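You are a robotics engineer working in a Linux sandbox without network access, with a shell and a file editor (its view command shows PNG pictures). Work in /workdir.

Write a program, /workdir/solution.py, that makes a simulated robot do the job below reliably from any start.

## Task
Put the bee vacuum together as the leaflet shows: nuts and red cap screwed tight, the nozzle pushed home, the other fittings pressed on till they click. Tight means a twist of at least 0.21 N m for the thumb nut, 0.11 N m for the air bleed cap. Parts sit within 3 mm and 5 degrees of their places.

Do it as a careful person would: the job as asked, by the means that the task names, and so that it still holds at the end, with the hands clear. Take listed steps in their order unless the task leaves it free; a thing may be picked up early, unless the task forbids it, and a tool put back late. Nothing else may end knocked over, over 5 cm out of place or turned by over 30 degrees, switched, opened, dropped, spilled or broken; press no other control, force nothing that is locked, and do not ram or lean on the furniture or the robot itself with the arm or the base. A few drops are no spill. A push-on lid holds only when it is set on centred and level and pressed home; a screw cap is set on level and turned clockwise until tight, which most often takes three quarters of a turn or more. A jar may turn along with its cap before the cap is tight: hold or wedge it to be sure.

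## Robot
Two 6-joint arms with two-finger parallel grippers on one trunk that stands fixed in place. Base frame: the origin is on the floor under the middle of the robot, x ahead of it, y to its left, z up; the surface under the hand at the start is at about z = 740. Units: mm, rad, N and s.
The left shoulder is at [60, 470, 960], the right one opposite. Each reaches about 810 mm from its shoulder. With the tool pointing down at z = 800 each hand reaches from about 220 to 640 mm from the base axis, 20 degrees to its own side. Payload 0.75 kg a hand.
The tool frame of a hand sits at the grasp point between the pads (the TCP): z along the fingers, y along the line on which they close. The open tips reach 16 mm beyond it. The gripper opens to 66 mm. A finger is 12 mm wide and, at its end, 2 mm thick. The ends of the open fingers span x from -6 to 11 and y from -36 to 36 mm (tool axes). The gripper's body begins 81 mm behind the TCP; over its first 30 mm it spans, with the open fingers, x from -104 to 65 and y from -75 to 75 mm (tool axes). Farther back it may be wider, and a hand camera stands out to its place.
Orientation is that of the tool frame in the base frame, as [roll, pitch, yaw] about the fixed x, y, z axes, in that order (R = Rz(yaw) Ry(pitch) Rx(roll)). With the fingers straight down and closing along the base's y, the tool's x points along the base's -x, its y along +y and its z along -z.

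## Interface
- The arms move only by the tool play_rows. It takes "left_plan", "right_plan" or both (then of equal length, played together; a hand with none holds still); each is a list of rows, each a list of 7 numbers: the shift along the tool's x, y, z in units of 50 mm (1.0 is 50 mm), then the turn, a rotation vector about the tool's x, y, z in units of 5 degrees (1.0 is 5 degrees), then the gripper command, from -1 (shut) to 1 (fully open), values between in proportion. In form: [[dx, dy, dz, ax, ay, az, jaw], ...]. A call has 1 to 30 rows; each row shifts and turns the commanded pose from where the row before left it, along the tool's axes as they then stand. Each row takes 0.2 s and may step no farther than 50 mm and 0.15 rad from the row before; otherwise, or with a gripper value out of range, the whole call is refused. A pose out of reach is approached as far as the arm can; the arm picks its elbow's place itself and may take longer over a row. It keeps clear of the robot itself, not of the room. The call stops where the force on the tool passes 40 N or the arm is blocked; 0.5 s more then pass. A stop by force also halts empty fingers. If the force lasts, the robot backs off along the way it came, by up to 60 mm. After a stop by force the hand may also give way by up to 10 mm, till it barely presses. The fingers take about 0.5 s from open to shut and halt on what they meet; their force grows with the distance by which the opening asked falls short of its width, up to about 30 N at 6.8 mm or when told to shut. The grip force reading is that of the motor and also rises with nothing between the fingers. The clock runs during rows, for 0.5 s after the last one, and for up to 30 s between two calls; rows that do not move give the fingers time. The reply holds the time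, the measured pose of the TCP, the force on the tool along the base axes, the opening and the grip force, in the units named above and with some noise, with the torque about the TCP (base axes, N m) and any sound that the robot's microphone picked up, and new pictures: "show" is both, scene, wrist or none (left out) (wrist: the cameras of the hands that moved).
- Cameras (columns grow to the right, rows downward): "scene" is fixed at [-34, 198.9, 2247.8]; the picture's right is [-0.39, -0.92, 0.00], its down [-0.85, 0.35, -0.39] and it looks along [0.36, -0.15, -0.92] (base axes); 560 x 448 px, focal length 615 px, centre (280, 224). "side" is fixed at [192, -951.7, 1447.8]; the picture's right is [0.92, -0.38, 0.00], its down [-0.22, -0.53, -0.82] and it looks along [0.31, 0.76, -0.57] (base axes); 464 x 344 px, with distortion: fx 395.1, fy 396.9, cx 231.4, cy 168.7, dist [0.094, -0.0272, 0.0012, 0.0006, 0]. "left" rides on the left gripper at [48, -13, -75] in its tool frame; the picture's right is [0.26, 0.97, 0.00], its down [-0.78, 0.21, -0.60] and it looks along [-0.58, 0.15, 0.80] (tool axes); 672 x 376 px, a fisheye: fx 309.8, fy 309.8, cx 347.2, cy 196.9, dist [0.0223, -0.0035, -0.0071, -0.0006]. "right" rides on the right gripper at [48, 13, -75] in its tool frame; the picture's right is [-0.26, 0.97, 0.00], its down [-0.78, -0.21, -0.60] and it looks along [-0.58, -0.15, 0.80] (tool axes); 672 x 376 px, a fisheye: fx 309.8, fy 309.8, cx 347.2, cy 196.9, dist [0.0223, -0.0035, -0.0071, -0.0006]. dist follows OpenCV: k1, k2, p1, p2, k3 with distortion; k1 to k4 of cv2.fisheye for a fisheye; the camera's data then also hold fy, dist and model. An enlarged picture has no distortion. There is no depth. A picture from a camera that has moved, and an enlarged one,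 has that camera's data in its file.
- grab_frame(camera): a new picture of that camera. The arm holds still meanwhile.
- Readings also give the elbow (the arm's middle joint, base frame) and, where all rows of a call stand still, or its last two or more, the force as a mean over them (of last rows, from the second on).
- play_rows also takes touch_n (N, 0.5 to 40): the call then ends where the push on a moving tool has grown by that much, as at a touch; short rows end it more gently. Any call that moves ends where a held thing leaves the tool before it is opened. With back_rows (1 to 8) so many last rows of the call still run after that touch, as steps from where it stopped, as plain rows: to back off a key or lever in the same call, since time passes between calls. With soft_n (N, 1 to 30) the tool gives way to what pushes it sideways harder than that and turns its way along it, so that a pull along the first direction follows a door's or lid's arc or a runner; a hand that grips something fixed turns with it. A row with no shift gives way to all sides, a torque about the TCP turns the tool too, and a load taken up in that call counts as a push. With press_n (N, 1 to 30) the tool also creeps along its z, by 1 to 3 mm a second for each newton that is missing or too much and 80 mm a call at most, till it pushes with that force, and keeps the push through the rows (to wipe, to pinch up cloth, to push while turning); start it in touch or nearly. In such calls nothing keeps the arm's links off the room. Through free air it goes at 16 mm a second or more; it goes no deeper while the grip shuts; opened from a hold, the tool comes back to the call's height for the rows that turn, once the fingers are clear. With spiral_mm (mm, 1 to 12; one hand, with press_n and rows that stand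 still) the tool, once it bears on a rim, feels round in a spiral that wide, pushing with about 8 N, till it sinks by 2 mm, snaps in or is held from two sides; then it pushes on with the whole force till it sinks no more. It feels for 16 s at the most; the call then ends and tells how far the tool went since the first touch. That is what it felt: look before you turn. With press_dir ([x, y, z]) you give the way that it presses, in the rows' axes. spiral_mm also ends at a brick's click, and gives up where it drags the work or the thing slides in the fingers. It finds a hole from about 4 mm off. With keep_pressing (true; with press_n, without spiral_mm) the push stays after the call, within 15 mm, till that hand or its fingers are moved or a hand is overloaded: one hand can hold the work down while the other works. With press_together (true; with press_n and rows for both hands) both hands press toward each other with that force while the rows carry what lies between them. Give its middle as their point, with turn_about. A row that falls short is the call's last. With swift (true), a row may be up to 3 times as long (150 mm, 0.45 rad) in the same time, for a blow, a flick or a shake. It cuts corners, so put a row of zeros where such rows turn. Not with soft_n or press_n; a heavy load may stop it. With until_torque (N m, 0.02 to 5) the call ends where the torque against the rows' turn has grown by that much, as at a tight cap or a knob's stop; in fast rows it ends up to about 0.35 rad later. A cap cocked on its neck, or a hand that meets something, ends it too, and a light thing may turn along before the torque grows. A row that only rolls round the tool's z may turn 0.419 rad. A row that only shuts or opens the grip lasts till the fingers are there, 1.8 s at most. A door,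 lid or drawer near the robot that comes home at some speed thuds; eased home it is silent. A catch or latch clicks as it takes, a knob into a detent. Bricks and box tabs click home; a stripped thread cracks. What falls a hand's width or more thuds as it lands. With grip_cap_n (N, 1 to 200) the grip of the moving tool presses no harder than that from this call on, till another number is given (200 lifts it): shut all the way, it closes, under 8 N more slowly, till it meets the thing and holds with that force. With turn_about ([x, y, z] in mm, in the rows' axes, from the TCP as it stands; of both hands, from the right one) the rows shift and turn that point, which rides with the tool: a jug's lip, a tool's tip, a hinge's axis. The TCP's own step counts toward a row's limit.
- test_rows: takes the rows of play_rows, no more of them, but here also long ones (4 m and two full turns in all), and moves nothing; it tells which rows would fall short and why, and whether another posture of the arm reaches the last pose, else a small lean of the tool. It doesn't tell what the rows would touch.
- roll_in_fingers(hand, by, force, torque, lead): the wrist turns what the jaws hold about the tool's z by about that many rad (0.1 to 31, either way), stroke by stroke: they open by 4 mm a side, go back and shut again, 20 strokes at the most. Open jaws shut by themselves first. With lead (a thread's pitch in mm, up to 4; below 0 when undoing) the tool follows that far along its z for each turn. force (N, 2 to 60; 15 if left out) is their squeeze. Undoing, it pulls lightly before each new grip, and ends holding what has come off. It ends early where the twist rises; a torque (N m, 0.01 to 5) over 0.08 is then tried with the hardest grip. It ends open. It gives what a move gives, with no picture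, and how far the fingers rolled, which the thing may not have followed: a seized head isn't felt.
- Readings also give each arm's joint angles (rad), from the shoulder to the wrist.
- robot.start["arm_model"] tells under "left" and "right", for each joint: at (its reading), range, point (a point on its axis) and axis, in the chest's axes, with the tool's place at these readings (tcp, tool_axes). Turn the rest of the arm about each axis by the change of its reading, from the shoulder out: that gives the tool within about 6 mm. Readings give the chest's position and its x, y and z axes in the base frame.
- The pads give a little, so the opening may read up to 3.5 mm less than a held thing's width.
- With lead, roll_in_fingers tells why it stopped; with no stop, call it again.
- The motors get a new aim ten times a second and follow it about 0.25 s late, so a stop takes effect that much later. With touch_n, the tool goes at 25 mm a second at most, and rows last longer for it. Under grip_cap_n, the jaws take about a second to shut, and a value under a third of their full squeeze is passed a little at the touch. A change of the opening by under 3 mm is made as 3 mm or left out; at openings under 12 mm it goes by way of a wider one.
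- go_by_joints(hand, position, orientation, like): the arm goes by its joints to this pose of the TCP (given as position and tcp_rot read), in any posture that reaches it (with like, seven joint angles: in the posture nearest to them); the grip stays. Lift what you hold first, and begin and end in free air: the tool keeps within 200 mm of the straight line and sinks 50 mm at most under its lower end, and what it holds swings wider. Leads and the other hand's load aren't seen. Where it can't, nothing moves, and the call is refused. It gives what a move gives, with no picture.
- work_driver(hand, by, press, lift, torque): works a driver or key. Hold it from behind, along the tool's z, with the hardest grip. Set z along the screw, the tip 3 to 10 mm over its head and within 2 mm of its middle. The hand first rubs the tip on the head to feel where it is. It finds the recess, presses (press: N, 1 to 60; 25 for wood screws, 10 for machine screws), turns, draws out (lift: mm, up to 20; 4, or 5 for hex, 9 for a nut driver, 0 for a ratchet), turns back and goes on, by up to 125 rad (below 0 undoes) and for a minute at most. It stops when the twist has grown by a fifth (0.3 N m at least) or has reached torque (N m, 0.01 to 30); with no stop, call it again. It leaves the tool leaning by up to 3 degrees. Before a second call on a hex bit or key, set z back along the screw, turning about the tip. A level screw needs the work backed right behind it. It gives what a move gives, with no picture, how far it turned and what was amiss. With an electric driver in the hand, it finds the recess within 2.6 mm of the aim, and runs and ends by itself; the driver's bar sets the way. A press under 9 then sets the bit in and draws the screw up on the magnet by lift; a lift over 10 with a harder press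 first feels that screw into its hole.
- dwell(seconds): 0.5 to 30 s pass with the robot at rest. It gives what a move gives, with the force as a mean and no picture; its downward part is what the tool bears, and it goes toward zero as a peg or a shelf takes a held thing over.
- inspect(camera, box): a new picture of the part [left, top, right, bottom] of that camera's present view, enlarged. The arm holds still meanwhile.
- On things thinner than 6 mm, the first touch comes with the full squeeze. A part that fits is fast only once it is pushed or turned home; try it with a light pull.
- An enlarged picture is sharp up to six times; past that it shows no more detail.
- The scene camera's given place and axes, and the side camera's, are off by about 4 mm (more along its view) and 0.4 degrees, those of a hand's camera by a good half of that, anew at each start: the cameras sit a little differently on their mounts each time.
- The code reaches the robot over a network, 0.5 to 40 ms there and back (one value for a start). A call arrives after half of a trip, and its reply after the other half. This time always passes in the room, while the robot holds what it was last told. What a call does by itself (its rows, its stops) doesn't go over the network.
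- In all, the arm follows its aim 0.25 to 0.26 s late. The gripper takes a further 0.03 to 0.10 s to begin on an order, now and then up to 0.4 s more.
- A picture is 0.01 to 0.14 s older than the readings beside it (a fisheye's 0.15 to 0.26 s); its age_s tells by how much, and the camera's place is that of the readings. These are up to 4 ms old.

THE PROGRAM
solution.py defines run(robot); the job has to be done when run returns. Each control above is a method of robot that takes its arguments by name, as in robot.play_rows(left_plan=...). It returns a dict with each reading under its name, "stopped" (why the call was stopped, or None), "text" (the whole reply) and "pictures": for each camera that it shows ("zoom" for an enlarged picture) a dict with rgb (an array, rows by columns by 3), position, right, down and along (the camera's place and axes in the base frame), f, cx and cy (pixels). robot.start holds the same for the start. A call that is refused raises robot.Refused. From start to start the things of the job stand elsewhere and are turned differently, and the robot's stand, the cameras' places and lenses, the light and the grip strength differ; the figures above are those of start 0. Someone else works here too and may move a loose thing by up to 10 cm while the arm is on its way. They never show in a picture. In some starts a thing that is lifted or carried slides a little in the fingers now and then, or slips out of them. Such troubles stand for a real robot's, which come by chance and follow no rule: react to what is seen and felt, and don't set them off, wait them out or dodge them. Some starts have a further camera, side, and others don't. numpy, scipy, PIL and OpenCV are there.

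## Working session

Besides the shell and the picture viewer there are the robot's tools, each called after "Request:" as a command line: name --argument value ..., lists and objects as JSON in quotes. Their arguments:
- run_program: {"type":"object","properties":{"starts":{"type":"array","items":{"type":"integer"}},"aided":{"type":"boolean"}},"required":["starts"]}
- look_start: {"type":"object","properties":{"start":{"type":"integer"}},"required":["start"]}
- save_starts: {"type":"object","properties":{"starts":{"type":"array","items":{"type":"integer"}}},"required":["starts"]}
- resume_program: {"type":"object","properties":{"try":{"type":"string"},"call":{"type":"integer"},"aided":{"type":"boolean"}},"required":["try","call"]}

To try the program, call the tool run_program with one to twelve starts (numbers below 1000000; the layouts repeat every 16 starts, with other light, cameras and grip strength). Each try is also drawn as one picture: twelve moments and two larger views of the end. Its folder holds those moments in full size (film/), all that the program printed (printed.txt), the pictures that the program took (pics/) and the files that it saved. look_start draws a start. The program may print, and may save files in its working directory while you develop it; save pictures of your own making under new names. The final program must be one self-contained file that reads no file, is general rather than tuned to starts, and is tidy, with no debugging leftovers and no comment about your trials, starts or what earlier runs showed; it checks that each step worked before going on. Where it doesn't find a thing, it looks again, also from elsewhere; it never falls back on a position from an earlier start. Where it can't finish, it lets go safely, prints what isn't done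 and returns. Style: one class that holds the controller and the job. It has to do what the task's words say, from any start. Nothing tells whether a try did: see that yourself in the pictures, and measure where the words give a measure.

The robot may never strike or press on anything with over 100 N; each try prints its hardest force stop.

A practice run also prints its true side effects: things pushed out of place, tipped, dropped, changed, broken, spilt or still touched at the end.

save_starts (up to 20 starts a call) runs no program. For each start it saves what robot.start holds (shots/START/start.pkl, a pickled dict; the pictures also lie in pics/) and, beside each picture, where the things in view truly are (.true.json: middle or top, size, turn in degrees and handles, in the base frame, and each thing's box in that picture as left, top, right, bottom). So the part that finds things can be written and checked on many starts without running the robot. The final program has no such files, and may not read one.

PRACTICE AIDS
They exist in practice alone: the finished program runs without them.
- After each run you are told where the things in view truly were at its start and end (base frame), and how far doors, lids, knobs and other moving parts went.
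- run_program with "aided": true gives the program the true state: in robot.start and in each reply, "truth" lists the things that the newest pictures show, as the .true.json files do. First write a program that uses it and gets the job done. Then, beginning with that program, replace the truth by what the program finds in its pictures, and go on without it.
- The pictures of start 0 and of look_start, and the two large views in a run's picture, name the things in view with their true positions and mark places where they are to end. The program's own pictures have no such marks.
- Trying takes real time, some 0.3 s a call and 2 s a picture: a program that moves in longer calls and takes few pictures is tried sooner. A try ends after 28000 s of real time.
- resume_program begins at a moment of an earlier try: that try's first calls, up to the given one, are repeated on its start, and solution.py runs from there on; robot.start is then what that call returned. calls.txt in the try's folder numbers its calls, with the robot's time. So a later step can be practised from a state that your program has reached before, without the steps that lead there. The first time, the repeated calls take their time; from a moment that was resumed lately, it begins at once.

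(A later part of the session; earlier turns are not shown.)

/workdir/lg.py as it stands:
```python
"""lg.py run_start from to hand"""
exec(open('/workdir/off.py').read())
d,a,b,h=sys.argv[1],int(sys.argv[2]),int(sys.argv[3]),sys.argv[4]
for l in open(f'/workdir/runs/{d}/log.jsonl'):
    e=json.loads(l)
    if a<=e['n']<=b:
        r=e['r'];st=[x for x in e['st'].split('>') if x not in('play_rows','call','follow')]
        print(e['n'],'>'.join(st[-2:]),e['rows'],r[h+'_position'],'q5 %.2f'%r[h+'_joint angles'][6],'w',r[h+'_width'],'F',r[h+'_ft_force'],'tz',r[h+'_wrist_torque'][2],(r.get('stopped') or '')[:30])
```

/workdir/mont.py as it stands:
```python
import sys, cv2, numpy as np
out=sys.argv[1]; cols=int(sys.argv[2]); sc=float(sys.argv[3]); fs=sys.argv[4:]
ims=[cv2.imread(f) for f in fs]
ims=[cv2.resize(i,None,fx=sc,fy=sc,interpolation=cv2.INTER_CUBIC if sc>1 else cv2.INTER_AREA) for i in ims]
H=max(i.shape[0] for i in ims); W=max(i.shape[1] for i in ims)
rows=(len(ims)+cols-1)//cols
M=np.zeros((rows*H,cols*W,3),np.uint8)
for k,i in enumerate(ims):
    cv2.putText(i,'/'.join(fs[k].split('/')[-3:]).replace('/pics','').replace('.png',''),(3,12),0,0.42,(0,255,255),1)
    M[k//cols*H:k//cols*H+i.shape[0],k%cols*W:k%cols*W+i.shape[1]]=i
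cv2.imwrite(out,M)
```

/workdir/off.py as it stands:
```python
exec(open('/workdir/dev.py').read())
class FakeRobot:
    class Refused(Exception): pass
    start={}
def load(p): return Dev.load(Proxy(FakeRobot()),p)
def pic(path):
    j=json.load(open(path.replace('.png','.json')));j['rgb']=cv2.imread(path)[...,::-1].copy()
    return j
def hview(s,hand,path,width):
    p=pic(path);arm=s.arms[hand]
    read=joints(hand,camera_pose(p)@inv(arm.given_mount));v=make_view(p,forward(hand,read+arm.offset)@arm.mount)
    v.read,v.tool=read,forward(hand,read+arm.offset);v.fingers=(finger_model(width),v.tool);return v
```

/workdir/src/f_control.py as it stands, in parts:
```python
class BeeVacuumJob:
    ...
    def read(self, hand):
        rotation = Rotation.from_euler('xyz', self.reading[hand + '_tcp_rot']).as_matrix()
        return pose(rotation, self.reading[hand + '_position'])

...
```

View /tmp/m1.png

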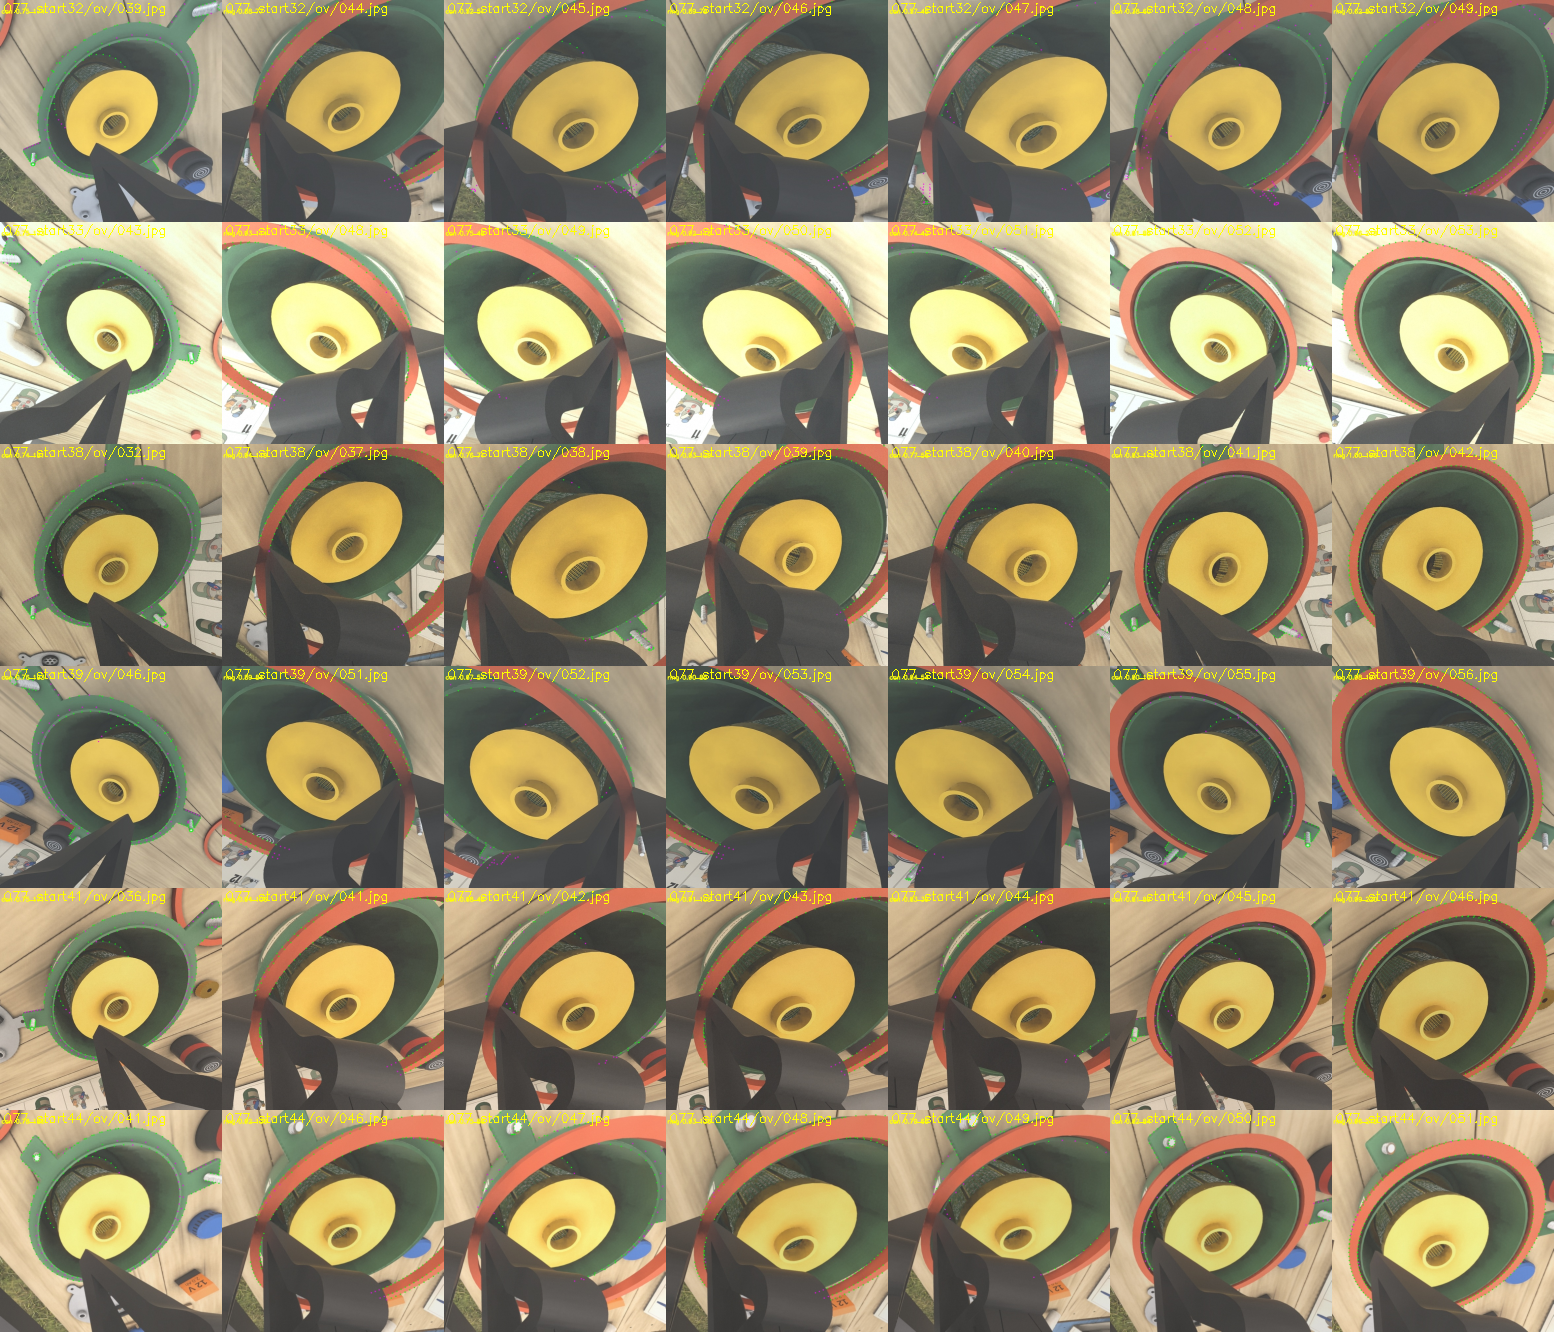

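```bash
cd /workdir && ls runs/077_start32 runs/077_start32/film; python mont.py /tmp/m1.png 3 0.75 runs/077_start32/ov/047.jpg runs/077_start32/ov/048.jpg runs/077_start32/ov/049.jpg runs/077_start32/ov/05[0-2].jpg; python lg.py 077_start32 180 204 left | cut -c1-140
```

```text
runs/077_start32:
calls.txt
ck_01.pkl
ck_02.pkl
ck_03.pkl
ck_04.pkl
ck_err203.pkl
ck_err225.pkl
film
film.png
log.jsonl
ov
pics
printed.txt
solution.py

runs/077_start32/film:
00_0s.png
01_33s.png
02_77s.png
03_109s.png
04_143s.png
05_183s.png
06_266s.png
07_336s.png
08_401s.png
09_493s.png
10_641s.png
11_716s.png
180 carry_to>travel 30 [397.4, 2.8, 904.6] q5 -1.53 w 5.5 F [0.2, 0.8, 0.5] tz 0.02 
181 carry_to>travel 3 [397.3, 2.9, 904.1] q5 -1.53 w 5.5 F [0.0, 0.8, 1.0] tz -0.03 
185 line_up>glide 9 [391.4, -2.7, 882.1] q5 -1.43 w 5.5 F [-1.3, 2.6, -0.8] tz -0.02 
188 line_up>glide 9 [395.6, 2.8, 884.6] q5 -1.51 w 5.5 F [3.6, -5.8, -0.3] tz 0.04 
189 line_up>settle 1 [397.0, 1.0, 889.4] q5 -1.51 w 5.5 F [-1.0, -0.1, -1.3] tz -0.04 
190 line_up>settle 1 [396.7, 2.8, 881.7] q5 -1.50 w 5.5 F [-2.1, 3.7, -0.2] tz -0.03 
191 line_up>settle 1 [394.4, 3.1, 883.0] q5 -1.50 w 5.5 F [1.4, -2.8, -1.6] tz 0.0 
192 line_up>settle 1 [396.6, 0.6, 889.2] q5 -1.50 w 5.5 F [0.1, 0.1, -1.5] tz -0.02 
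193 line_up>settle 1 [397.1, 1.1, 888.4] q5 -1.51 w 5.5 F [0.5, -0.9, -0.1] tz -0.02 
194 line_up>settle 1 [395.0, 3.0, 881.4] q5 -1.50 w 5.5 F [0.8, -0.4, 0.2] tz -0.02 
195 line_up>settle 1 [396.7, -0.9, 890.9] q5 -1.50 w 5.5 F [-1.6, 2.0, -0.4] tz 0.04 
196 line_up>settle 1 [395.4, 2.4, 883.0] q5 -1.50 w 5.5 F [-0.5, 0.8, -0.1] tz 0.03 
197 insert>press 2 [395.1, 4.0, 875.7] q5 -1.50 w 5.5 F [-0.4, -1.6, 3.6] tz 0.02 
198 insert>press 2 [395.3, 3.6, 875.4] q5 -1.50 w 5.5 F [-1.2, 1.2, 14.8] tz -0.01 
199 insert>press 2 [395.2, 3.7, 875.5] q5 -1.50 w 5.5 F [-3.9, 4.7, 2.8] tz -0.05 
200 let_go>grip 3 [394.8, 3.2, 873.1] q5 -1.50 w 10.7 F [-1.6, 3.6, -0.1] tz 0.0 
201 let_go>glide 11 [397.1, 2.1, 926.6] q5 -1.50 w 11.0 F [-1.3, 2.4, -3.1] tz 0.0 
204 let_go>grip 3 [396.3, 3.4, 926.7] q5 -1.50 w 29.0 F [-3.0, 3.9, -2.0] tz -0.04 
```

View /tmp/m1.png

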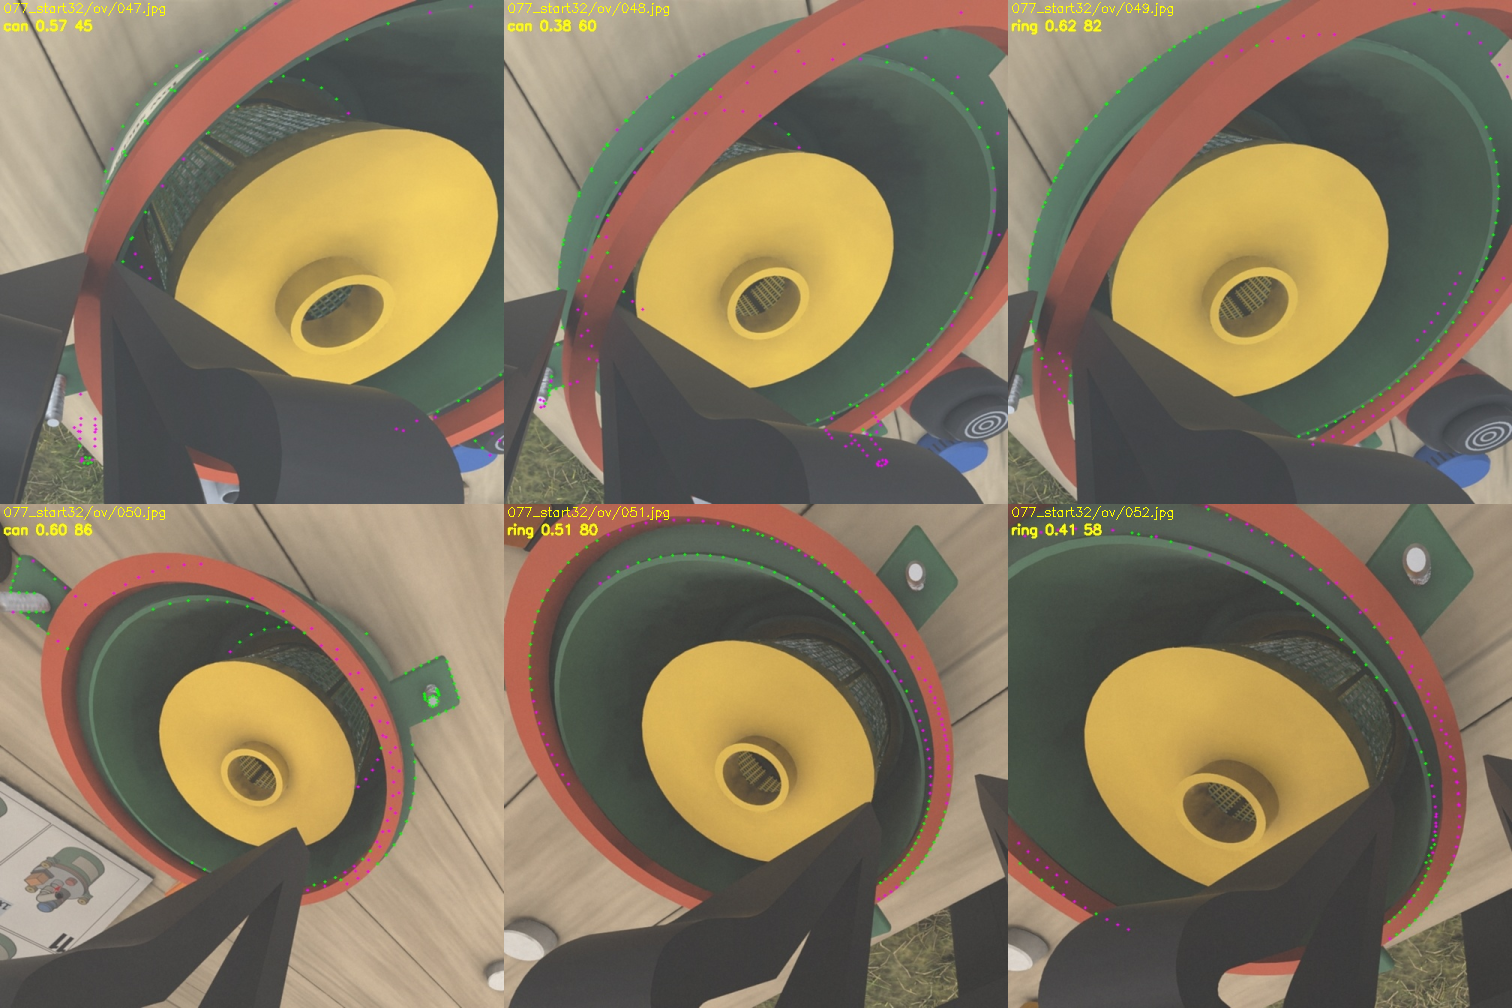

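```bash
cd /workdir && python - <<'E'
import json,re,cv2,numpy as np
rows=[]
for s in (32,33,34,35,37,38,39,40,41,42,44):
    L=[json.loads(l) for l in open(f'runs/077_start{s}/log.jsonl')]
    out=[]
    for a,b in zip(L,L[1:]):
        if b['st'].endswith('let_go>grip>play_rows>play_rows>call') or 'let_go>grip' in b['st']:
            h=b['h'][0];out.append('%.0f>%.0f'%(a['r'][h+'_width'],b['r'][h+'_width']))
    print(s,' '.join(out))
    txt=open(f'runs/077_start{s}/printed.txt').read()
    for step,nxt in (('2 cage:','3 cage top'),('6 plate','7 nut')):
        m=re.findall(r'# %s.*ov(\d+)'%step,txt);n=re.findall(r'# %s.*ov(\d+)'%nxt,txt)
        if not n: continue
        n=int(n[0]);ims=[cv2.imread(f'runs/077_start{s}/ov/{k:03d}.jpg')[24:46,:130] for k in range(n-10,n)]
        rows.append((step,np.hstack(ims)))
rows.sort(key=lambda r:r[0])
cv2.imwrite('/tmp/m1.png',np.vstack([r[1] for r in rows]))
E
sed -n '/^def hand_room/,/^def /p' src/d_space.py
```

```text
32 1>19 2>20 28>46 6>11 11>29 30>48
33 3>20 1>19 28>46 28>46 6>23 37>55 27>45 0>18 27>45 22>40 29>47 27>45 37>55 55>66 0>6 37>55 52>66 53>66 29>47 43>61 44>62 27>45 40>58 0>18 28>33
34 1>8 28>46 7>24 22>40 29>47 26>44 37>55 51>66 53>66 29>47 44>62 43>61 27>45 27>45 45>63 27>41 33>51
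35 1>19 2>16 28>46 28>46 6>24 27>46 26>44 27>45 27>45 22>40 29>47 37>55 52>66 53>66 29>47 44>62 44>62 27>45 40>58 27>41 27>45 40>58 27>45 27>45 27>45 27>45 27>45
37 1>19 29>46 30>48 5>24 26>44 22>40 29>47 27>45 37>55 53>66 29>47 43>61 44>62 27>45 27>41 33>51
38 2>8 28>47 6>24 27>45 22>40 29>47 29>47 38>56 56>66 37>55 53>66 53>66 29>47 29>47 44>62 44>62 27>44 27>45 0>18 32>50
39 0>18 2>7 52>66 28>46 28>46 6>24 26>44 22>40 29>47 37>55 53>66 53>66 45>63 45>63 44>62 43>61 27>45 27>37 33>51
40 2>20 2>9 28>46 28>46 6>24 37>55 22>40 29>47 28>46 37>55 52>66 52>66 52>66 29>47 44>62 44>62 27>45 27>45 33>51
41 2>20 28>46 7>25 22>40 29>47 44>62 43>61 43>61 43>61 37>55 53>66 45>63 44>62
42 1>6 28>46 6>24 22>40 29>47 0>18 26>44 0>18 27>45 26>44 28>46 37>55 53>66 53>66 45>63 45>63 44>62 43>61 27>45 27>41
44 2>20 2>7 52>66 28>46 6>24 22>40 29>47 37>55 53>66 53>66 29>47 29>47 44>62 44>62 27>45 27>41 33>51
def hand_room(hand, T, opening, obstacles):
    """How much room the hand has at this pose, in mm; under 0 it touches something or is out of reach."""
    q = joints(hand, T)
    if room_in_joints(q) < 0.02:
        return -100.0
    fingers = apply(T, [p for back in (0, 8, 18, 30, 45, 65) for p in finger_corners(opening, back)])
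    body = apply(T, HAND_BODY)
    room = clearance(np.r_[fingers, body], obstacles)
    return min(3 * room[:len(fingers)].min(), room[len(fingers):].min(), body[:, 2].min() - TABLE,
               5 * (fingers[:, 2].min() - TABLE), 10 + 200 * room_in_joints(q), off_trunk(np.r_[fingers, body]),
               2 * (FULL_REACH - norm(apply(T, (0, 0, -WRIST_TO_TCP)) - shoulder(hand))))


def free_of(shape, grasp, opening):
```

View /tmp/m1.png

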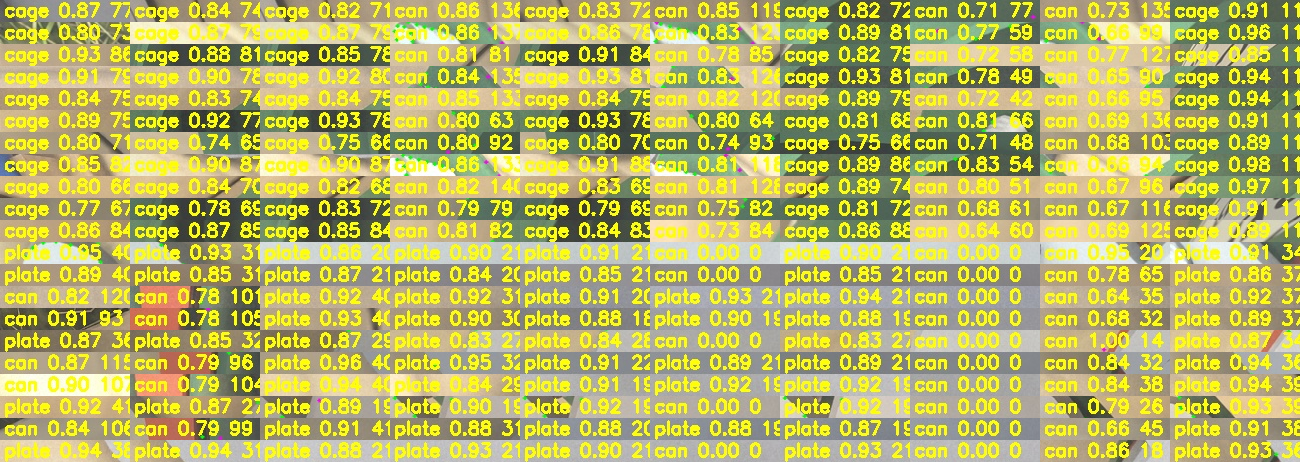

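```bash
cd /workdir && sed -n '/# 7 nut/,/# 18 /p' runs/077_start41/printed.txt | cut -c1-170 | head -50; echo; sed -n '/# 10 /,/# 18 /p' runs/077_start42/printed.txt | cut -c1-170 | head -40; echo; cut -c1-200 runs/077_start45/printed.txt | head -30; python mont.py /tmp/m1.png 3 0.7 runs/077_start45/ov/01[2-7].jpg
```

```text
# 7 nut 1: call 233 clock 395 cpu 38 ov61
 take nut left at [249. 323. 740.] lean 0 tilt 0 merit 5.2 call 233
   width 26.0 grasp off [ 0.5 -0.1  0.8  0.3 -0.7  0.6]
# 8 nut 2: call 310 clock 516 cpu 40 ov78
 take nut left at [543. 319. 740.] lean 0 tilt 0 merit 5.5 call 310
   width 26.0 grasp off [ 0.3 -0.1  2.1 -0.2 -0.4  0.2]
# 9 nut 3: call 381 clock 634 cpu 44 ov95
 take nut left at [558. 601. 740.] lean 0 tilt 0 merit 5.5 call 381
   width 26.4 grasp off [-0.6 -0.2  0.8 -0.5  0.3 -0.3]
# 10 tightening nut 1: call 473 clock 769 cpu 46 ov112
  [507 play_rows] stopped in row 3 (left hand): the torque grew by the amount asked; the commanded pose is now the measured one
  [541 play_rows] stopped in row 3 (left hand): the torque grew by the amount asked; the commanded pose is now the measured one
  [560 play_rows] stopped in row 6 (left hand): the torque grew by the amount asked; the commanded pose is now the measured one
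!! call 564 ov122 screw_tight>tighten>twist_up>regrip the nut is not seen between the fingers
Trying again, since the nut is not seen between the fingers.
# 10 tightening nut 1: call 579 clock 910 cpu 49 ov122
  [592 play_rows] stopped in row 2 (left hand): the torque grew by the amount asked; the commanded pose is now the measured one
  [612 play_rows] stopped in row 2 (left hand): the torque grew by the amount asked; the commanded pose is now the measured one
!! call 616 ov128 screw_tight>tighten>twist_up>regrip the nut is not seen between the fingers
Trying again, since the nut is not seen between the fingers.
# 10 tightening nut 1: call 630 clock 968 cpu 51 ov128
  [643 play_rows] stopped in row 6 (left hand): the torque grew by the amount asked; the commanded pose is now the measured one
!! call 647 ov132 screw_tight>tighten>twist_up>regrip the nut is not seen between the fingers
Trying again, since the nut is not seen between the fingers.
# 10 tightening nut 1: call 661 clock 1006 cpu 53 ov132
  [672 play_rows] stopped in row 2 (left hand): the torque grew by the amount asked; the commanded pose is now the measured one
  [690 play_rows] stopped in row 3 (left hand): the torque grew by the amount asked; the commanded pose is now the measured one
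  [707 play_rows] stopped in row 3 (left hand): the torque grew by the amount asked; the commanded pose is now the measured one
!! call 724 ov141 screw_tight>tighten>stroke>regrip the nut is not seen between the fingers
Trying again, since the nut is not seen between the fingers.
# 10 tightening nut 1: call 738 clock 1097 cpu 56 ov141
  [748 play_rows] stopped in row 2 (left hand): the torque grew by the amount asked; the commanded pose is now the measured one
   measured nut (array([-92.74, -33.74, 127.99]), 'lean 0.4')
# 11 tightening nut 2: call 768 clock 1140 cpu 57 ov148
  [782 play_rows] stopped in row 21 (left hand): the torque grew by the amount asked; the commanded pose is now the measured one
  [809 play_rows] stopped in row 2 (left hand): the torque grew by the amount asked; the commanded pose is now the measured one
  [838 play_rows] stopped in row 2 (left hand): the torque grew by the amount asked; the commanded pose is now the measured one
   measured nut (array([ -1.2 ,  97.93, 128.65]), 'lean 0.6')
# 12 tightening nut 3: call 863 clock 1263 cpu 60 ov159
  [883 play_rows] stopped in row 10 (left hand): the torque grew by the amount asked; the commanded pose is now the measured one
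  [911 play_rows] stopped in row 2 (left hand): the torque grew by the amount asked; the commanded pose is now the measured one
   measured nut (array([ 91.57, -32.85, 128.34]), 'lean 0.5')
# 13 checking nut 1: call 935 clock 1358 cpu 62 ov169
  [958 play_rows] stopped in row 2 (left hand): the torque grew by the amount asked; the commanded pose is now the measured one
   measured nut (array([-92.91, -33.53, 127.41]), 'lean 0.4')
# 14 checking nut 2: call 977 clock 1411 cpu 64 ov177
  [1010 play_rows] stopped in row 3 (left hand): the torque grew by the amount asked; the commanded pose is now the measured one
   measured nut (array([ -1.39,  97.99, 128.01]), 'lean 0.3')
# 15 checking nut 3: call 1026 clock 1473 cpu 66 ov185
   measured nut (array([ 91.27, -32.88, 128.23]), 'lean 0.5')

# 10 tightening nut 1: call 608 clock 1004 cpu 57 ov130
  [635 play_rows] stopped in row 3 (left hand): the torque grew by the amount asked; the commanded pose is now the measured one
   measured nut (array([-91.73, -33.28, 128.07]), 'lean 0.3')
# 11 tightening nut 2: call 654 clock 1083 cpu 59 ov139
  [672 play_rows] stopped in row 8 (left hand): the torque grew by the amount asked; the commanded pose is now the measured one
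  [703 play_rows] stopped in row 4 (left hand): the torque grew by the amount asked; the commanded pose is now the measured one
  [736 play_rows] stopped in row 2 (left hand): the torque grew by the amount asked; the commanded pose is now the measured one
   measured nut (array([ 92.39, -33.65, 129.14]), 'lean 0.2')
# 12 tightening nut 3: call 755 clock 1218 cpu 61 ov151
  [776 play_rows] stopped in row 22 (left hand): the torque grew by the amount asked; the commanded pose is now the measured one
  [793 play_rows] stopped in row 3 (left hand): the torque grew by the amount asked; the commanded pose is now the measured one
   measured nut (array([  0.46,  98.07, 128.78]), 'lean 0.3')
# 13 checking nut 1: call 809 clock 1289 cpu 63 ov161
   measured nut (array([-92.09, -33.13, 126.81]), 'lean 0.2')
# 14 checking nut 2: call 826 clock 1310 cpu 65 ov167
  [856 play_rows] stopped in row 2 (left hand): the torque grew by the amount asked; the commanded pose is now the measured one
  [878 play_rows] stopped in row 2 (left hand): the torque grew by the amount asked; the commanded pose is now the measured one
   measured nut (array([ 92.3 , -33.52, 128.9 ]), 'lean 0.1')
# 15 checking nut 3: call 898 clock 1390 cpu 67 ov177
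   measured nut (array([  0.35,  98.09, 128.55]), 'lean 0.2')
# 16 cap: call 915 clock 1412 cpu 69 ov183
 shift cap left to [427. 340.]
 take cap left at [248. 252. 740.] lean 0 tilt 34 merit 3.0 call 915
   width 28.1 grasp off [-0.1  0.5  2.   2.8 -1.5  4.2]
 take cap left at [428. 340. 740.] lean 0 tilt 0 merit 5.5 call 938
   width 27.4 grasp off [ 0.1 -0.1  0.9  0.1  0.1  0.5]
# 17 tightening the cap: call 968 clock 1513 cpu 74 ov198
  [986 play_rows] stopped in row 7 (left hand): the torque grew by the amount asked; the commanded pose is now the measured one
   measured cap (array([  0.05, -57.06, 128.83]), 'lean 0.0')
# 18 filter: call 1001 clock 1565 cpu 75 ov206

# 0 finding the parts: call 2 clock 2 cpu 1 ov0
# 1 calibrating the arms: call 16 clock 18 cpu 10 ov0
# 2 cage: call 49 clock 126 cpu 21 ov12
 shift cage left to [ 282. -171.]
 take cage left at [635.  50. 740.] lean 0 tilt 34 merit 4.1 call 49
  [61 play_rows] stopped in row 6 (left hand): the held thing left the tool; the commanded pose is now the measured one
!! call 62 ov14 put_on>fetch>shift>shift>take>take>glide>follow>follow the left arm was stopped: stopped in row 6 (left hand): the held thing left the tool; the commanded pose is now the measured one
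Trying again, since the left arm was stopped: stopped in row 6 (left hand): the held thing left the tool; the commanded pose is now the measured one.
# 2 cage: call 89 clock 189 cpu 24 ov15
 shift ring left to [600. 448.]
 take ring left at [332. 175. 740.] lean 0 tilt 0 merit 5.0 call 89
  [102 play_rows] stopped in row 9 (left hand): the held thing left the tool; the commanded pose is now the measured one
!! call 103 ov17 put_on>fetch>bring_can>shift>shift>take>take>glide>follow>follow the left arm was stopped: stopped in row 9 (left hand): the held thing left the tool; the commanded pose is now the me
Trying again, since the left arm was stopped: stopped in row 9 (left hand): the held thing left the tool; the commanded pose is now the measured one.
# 2 cage: call 117 clock 230 cpu 28 ov17
 shift ring left to [600. 448.]
 take ring left at [330. 171. 740.] lean 0 tilt 0 merit 4.9 call 117
   width 5.9 grasp off [ 4.8  0.3 -0.7  0.4 -0.3  0.1]
 shift nut left to [441. 499.]
 take nut left at [459. 198. 740.] lean 0 tilt 0 merit 6.1 call 140
   width 26.9 grasp off [-1.1 -0.2 -0.5  0.1 -0.1  1.6]
   haul left left [-1.67  0.34 -0.72 -0.05 -0.22 -0.54] clock 339.9
!! call 189 ov28 put_on>fetch no hand can bring the cage to its place
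Trying again, since no hand can bring the cage to its place.
# 2 cage: call 203 clock 358 cpu 38 ov28
!! call 203 ov28 put_on>fetch no hand can bring the cage to its place
Trying again, since no hand can bring the cage to its place.
# 2 cage: call 213 clock 358 cpu 39 ov28
!! call 213 ov28 put_on>fetch no hand can bring the cage to its place
Trying again, since no hand can bring the cage to its place.
```

View /tmp/m1.png

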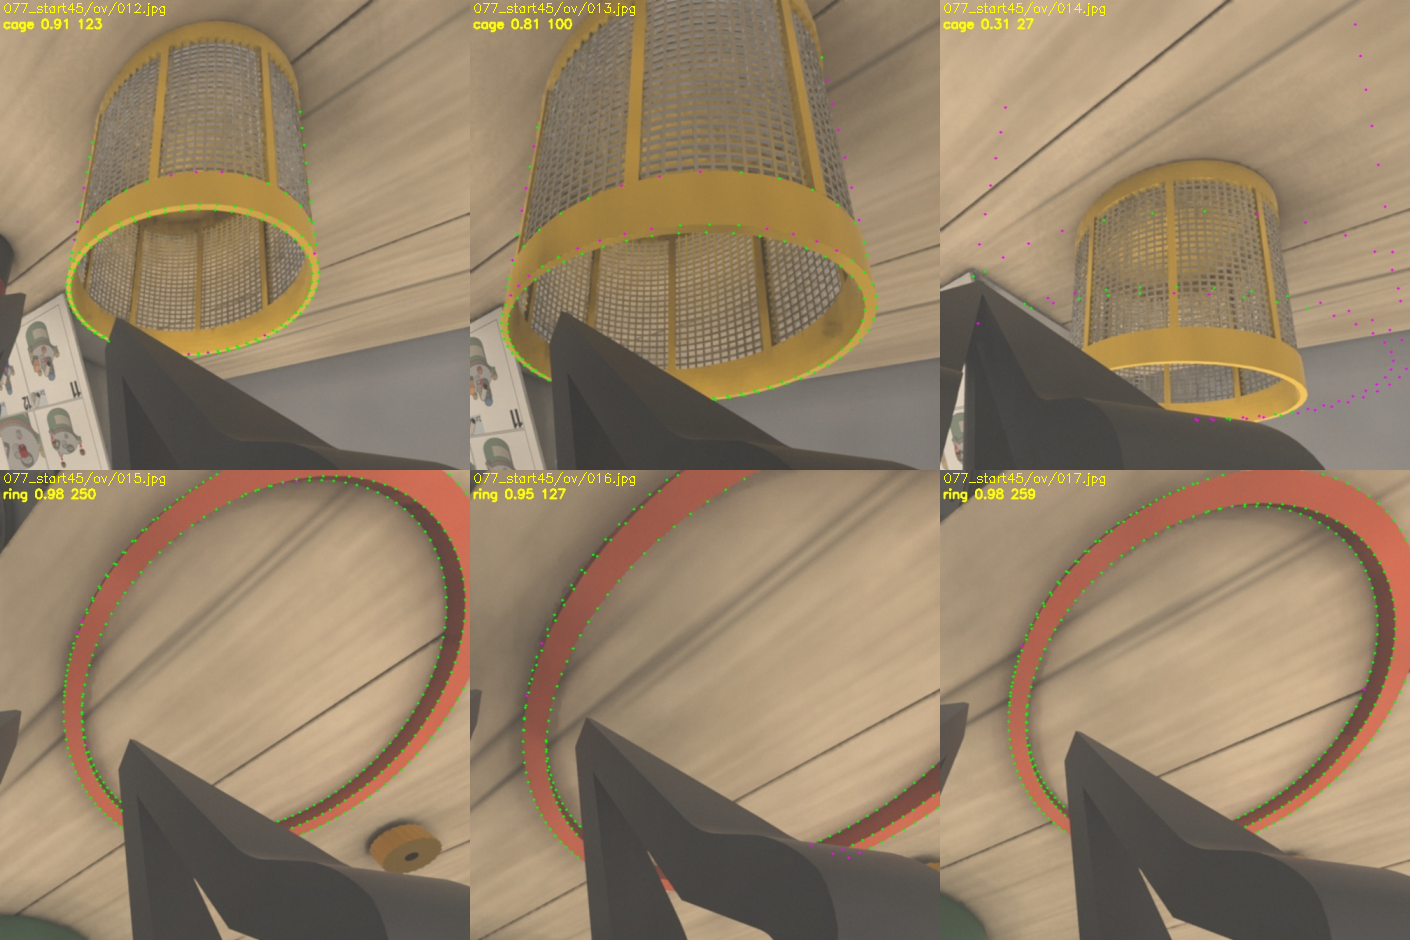

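```bash
cd /workdir && python lg.py 077_start45 52 70 left | cut -c1-150; python lg.py 077_start41 505 566 left | cut -c1-130
```

```text
52 approach>travel 4 [563.1, 68.9, 895.5] q5 -0.68 w 24.2 F [0.7, 0.5, 1.5] tz -0.05 
54 approach>glide 8 [578.5, 46.1, 857.8] q5 -0.65 w 24.2 F [-4.6, 3.5, -0.5] tz 0.02 
56 approach>glide 9 [585.8, 33.9, 835.8] q5 -0.62 w 24.2 F [-4.9, 3.3, -0.1] tz 0.05 
57 approach>settle 1 [585.8, 33.1, 836.5] q5 -0.62 w 24.2 F [-2.2, 1.0, 0.1] tz -0.05 
58 approach>settle 1 [585.9, 32.8, 836.6] q5 -0.62 w 24.2 F [-3.1, 2.2, 0.0] tz -0.01 
59 approach>settle 1 [586.6, 32.6, 837.1] q5 -0.62 w 24.2 F [-2.9, 2.3, 0.4] tz 0.03 
60 lay_hold>grip 3 [586.6, 32.7, 837.2] q5 -0.62 w 2.0 F [0.2, -0.7, 0.5] tz -0.03 
61 take>glide 9 [586.6, 31.0, 865.5] q5 -0.60 w 0.0 F [0.7, 0.0, -1.6] tz 0.01 stopped in row 6 (left hand): 
62 glide>anchor 0 [587.9, 30.5, 868.4] q5 -0.60 w 0.0 F [2.8, -2.5, -0.8] tz 0.0 
63 free_hand>glide 12 [588.3, 30.3, 900.9] q5 -0.56 w 0.0 F [-1.7, 1.5, -1.6] tz 0.02 
64 set_down>travel 15 [586.6, 33.0, 860.2] q5 -0.60 w 0.0 F [-4.4, 3.4, 0.2] tz -0.06 
66 set_down>press 2 [587.1, 33.2, 856.8] q5 -0.61 w 0.0 F [1.1, -1.6, 0.5] tz -0.01 
67 set_down>press 2 [586.4, 31.7, 854.8] q5 -0.61 w 0.0 F [1.2, -1.0, 0.4] tz -0.05 
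68 set_down>press 2 [585.9, 31.7, 852.8] q5 -0.61 w 0.0 F [-5.2, 3.3, 0.2] tz 0.06 
69 set_down>press 2 [586.4, 31.6, 852.4] q5 -0.61 w 0.0 F [-0.9, 1.1, 1.0] tz -0.04 
70 set_down>press 2 [585.5, 33.8, 846.9] q5 -0.61 w 0.0 F [-4.0, 3.5, 0.7] tz 0.01 
505 regrip>settle 1 [282.8, 177.2, 893.7] q5 2.79 w 43.8 F [0.7, -1.1, -0.6] tz 0.03 
506 regrip>grip 3 [282.5, 177.1, 893.8] q5 2.79 w 26.0 F [2.0, -2.1, 0.0] tz -0.03 
507 stroke>roll 25 [282.2, 177.0, 893.8] q5 2.35 w 26.0 F [1.0, -1.3, -0.9] tz -0.02 stopped in row 3 (left hand): 
508 roll>anchor 0 [282.3, 177.1, 893.8] q5 2.33 w 26.0 F [1.3, -3.7, 1.9] tz -0.04 
509 ungrip>grip 3 [282.7, 178.3, 893.0] q5 2.33 w 44.0 F [0.7, -2.8, -0.5] tz -0.01 
510 regrip>roll 3 [282.7, 179.0, 892.9] q5 2.04 w 44.0 F [1.8, -0.8, -0.5] tz -0.04 
512 twist_up>regrip 2 [282.7, 181.1, 893.0] q5 2.01 w 44.0 F [-0.6, -0.3, -1.3] tz 0.01 
513 regrip>settle 1 [282.1, 179.4, 893.7] q5 2.04 w 44.0 F [-1.5, 1.5, -0.2] tz 0.02 
514 regrip>settle 1 [283.0, 177.7, 895.2] q5 2.04 w 44.0 F [-1.0, 1.5, 0.0] tz 0.01 
515 regrip>settle 1 [284.1, 178.4, 895.6] q5 2.03 w 44.0 F [0.0, -0.3, 0.9] tz -0.03 
516 regrip>settle 1 [282.0, 179.2, 893.4] q5 2.03 w 44.0 F [1.1, -0.3, 2.1] tz 0.02 
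517 regrip>settle 1 [282.1, 179.2, 893.0] q5 2.03 w 44.0 F [-1.3, 1.7, 0.2] tz 0.03 
518 regrip>settle 1 [283.0, 178.3, 893.7] q5 2.03 w 44.0 F [-0.9, 1.2, 0.0] tz 0.02 
519 regrip>grip 3 [282.8, 177.9, 894.0] q5 2.03 w 27.1 F [-4.8, 4.2, 3.9] tz -0.05 
520 twist_up>roll 7 [282.7, 177.6, 894.0] q5 1.84 w 27.1 F [-3.5, 3.8, 4.9] tz 0.12 
521 twist_up>roll 7 [282.0, 177.1, 893.7] q5 1.64 w 26.2 F [-3.0, 2.2, 1.5] tz 0.01 
522 twist_up>roll 7 [282.3, 177.2, 893.6] q5 1.45 w 25.7 F [-3.9, 1.1, -0.1] tz 0.13 
523 twist_up>roll 7 [282.3, 177.3, 893.6] q5 1.24 w 26.0 F [-3.1, 2.4, 2.6] tz 0.14 
524 twist_up>roll 7 [282.5, 177.4, 893.5] q5 1.06 w 26.0 F [-3.8, 2.3, 2.5] tz 0.26 
525 twist_up>roll 4 [282.9, 177.3, 893.2] q5 0.96 w 26.0 F [-3.6, 3.0, 1.0] tz 0.07 
526 twist_up>roll 7 [283.3, 177.3, 893.3] q5 0.77 w 26.0 F [-4.4, 3.2, 1.2] tz 0.29 
527 twist_up>roll 4 [283.4, 177.4, 893.3] q5 0.71 w 26.0 F [-4.7, 3.7, 0.6] tz 0.15 
528 twist_up>roll 6 [286.5, 180.3, 893.3] q5 0.52 w 26.4 F [-2.4, 4.9, 1.1] tz 0.16 
529 twist_up>roll 3 [286.9, 180.2, 893.3] q5 0.59 w 26.0 F [0.3, 2.5, 1.6] tz -0.11 
530 ungrip>grip 3 [285.6, 178.2, 893.2] q5 0.59 w 42.9 F [-0.7, 1.3, -0.6] tz -0.02 
531 regrip>roll 8 [284.8, 177.3, 893.5] q5 2.79 w 42.9 F [0.3, 0.3, -0.6] tz -0.02 
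533 stroke>regrip 2 [287.7, 179.3, 893.4] q5 2.78 w 42.9 F [-2.1, 1.9, -0.1] tz 0.0 
534 regrip>settle 1 [287.9, 179.1, 893.2] q5 2.78 w 42.9 F [-0.6, -0.4, -0.4] tz 0.02 
535 regrip>settle 1 [286.7, 179.3, 892.4] q5 2.78 w 42.9 F [0.5, -0.6, 0.8] tz -0.05 
536 regrip>settle 1 [285.7, 181.4, 895.1] q5 2.78 w 42.9 F [2.8, -2.1, -0.7] tz 0.01 
537 regrip>settle 1 [287.7, 180.3, 892.1] q5 2.78 w 42.9 F [-1.5, 1.0, -0.2] tz 0.03 
538 regrip>settle 1 [287.8, 179.6, 893.5] q5 2.78 w 42.9 F [0.5, -1.0, -0.4] tz 0.02 
539 regrip>settle 1 [287.4, 180.1, 893.9] q5 2.78 w 42.9 F [2.6, -2.2, -1.0] tz 0.0 
540 regrip>grip 3 [286.6, 180.4, 894.2] q5 2.78 w 27.1 F [2.6, -2.3, -0.7] tz 0.02 
541 stroke>roll 25 [286.6, 180.9, 894.2] q5 2.48 w 26.0 F [-0.5, 1.2, 1.0] tz -0.24 stopped in row 3 (left hand): 
542 roll>anchor 0 [286.6, 180.9, 894.2] q5 2.48 w 26.0 F [-0.4, 1.3, 2.1] tz 0.0 
543 ungrip>grip 3 [287.5, 180.1, 894.3] q5 2.47 w 44.0 F [1.3, -0.6, -0.3] tz -0.03 
544 regrip>roll 4 [287.2, 180.1, 894.3] q5 2.04 w 44.0 F [0.4, -0.9, -0.1] tz 0.01 
546 twist_up>regrip 2 [286.7, 181.0, 894.2] q5 2.03 w 44.0 F [-0.9, 0.9, 0.7] tz 0.06 
547 regrip>settle 1 [286.4, 181.4, 893.8] q5 2.03 w 44.0 F [1.4, -1.7, 0.4] tz 0.0 
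548 regrip>settle 1 [286.9, 181.7, 893.5] q5 2.04 w 44.0 F [0.5, -0.3, 0.3] tz 0.03 
549 regrip>grip 3 [287.3, 182.1, 893.5] q5 2.03 w 26.6 F [-0.4, -1.3, 3.1] tz -0.01 
550 twist_up>roll 7 [288.1, 183.2, 893.2] q5 1.86 w 26.0 F [2.3, -2.0, 1.4] tz 0.1 
551 twist_up>roll 7 [289.3, 184.0, 893.3] q5 1.65 w 26.4 F [1.2, -2.0, 6.7] tz 0.1 
552 twist_up>roll 7 [290.0, 184.3, 892.9] q5 1.45 w 27.1 F [2.5, -2.1, 0.6] tz 0.01 
553 twist_up>roll 3 [289.9, 184.2, 892.9] q5 1.44 w 27.1 F [2.2, -1.1, 1.6] tz -0.09 
554 ungrip>grip 3 [287.7, 184.7, 892.9] q5 1.44 w 43.1 F [-0.5, -0.3, -0.2] tz 0.0 
555 regrip>roll 6 [287.9, 184.9, 892.1] q5 2.78 w 43.1 F [-0.7, -0.5, -0.8] tz 0.0 
557 stroke>regrip 2 [287.2, 184.1, 892.0] q5 2.78 w 43.1 F [1.2, -1.6, -0.4] tz 0.01 
558 regrip>settle 1 [287.0, 182.4, 893.1] q5 2.78 w 43.1 F [0.9, -0.8, -0.3] tz 0.0 
559 regrip>grip 3 [286.7, 182.1, 893.5] q5 2.79 w 27.1 F [-0.9, 0.9, -0.3] tz 0.05 
560 stroke>roll 25 [288.6, 183.9, 893.5] q5 1.69 w 24.4 F [0.8, -1.3, -1.6] tz -0.14 stopped in row 6 (left hand): 
561 roll>anchor 0 [288.6, 183.9, 893.4] q5 1.69 w 24.4 F [2.2, -1.3, 0.1] tz 0.22 
562 ungrip>grip 3 [288.8, 183.7, 893.4] q5 1.69 w 43.6 F [0.9, -0.3, -1.1] tz -0.03 
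563 regrip>roll 3 [288.8, 183.8, 893.5] q5 2.03 w 43.6 F [0.1, 0.4, -1.1] tz -0.02 
565 let_go>grip 3 [288.8, 183.5, 893.8] q5 2.03 w 61.6 F [-0.3, 0.9, -0.7] tz 0.0 
566 let_go>glide 11 [286.3, 182.0, 955.8] q5 2.04 w 61.6 F [1.2, -0.8, -1.4] tz 0.03 
```

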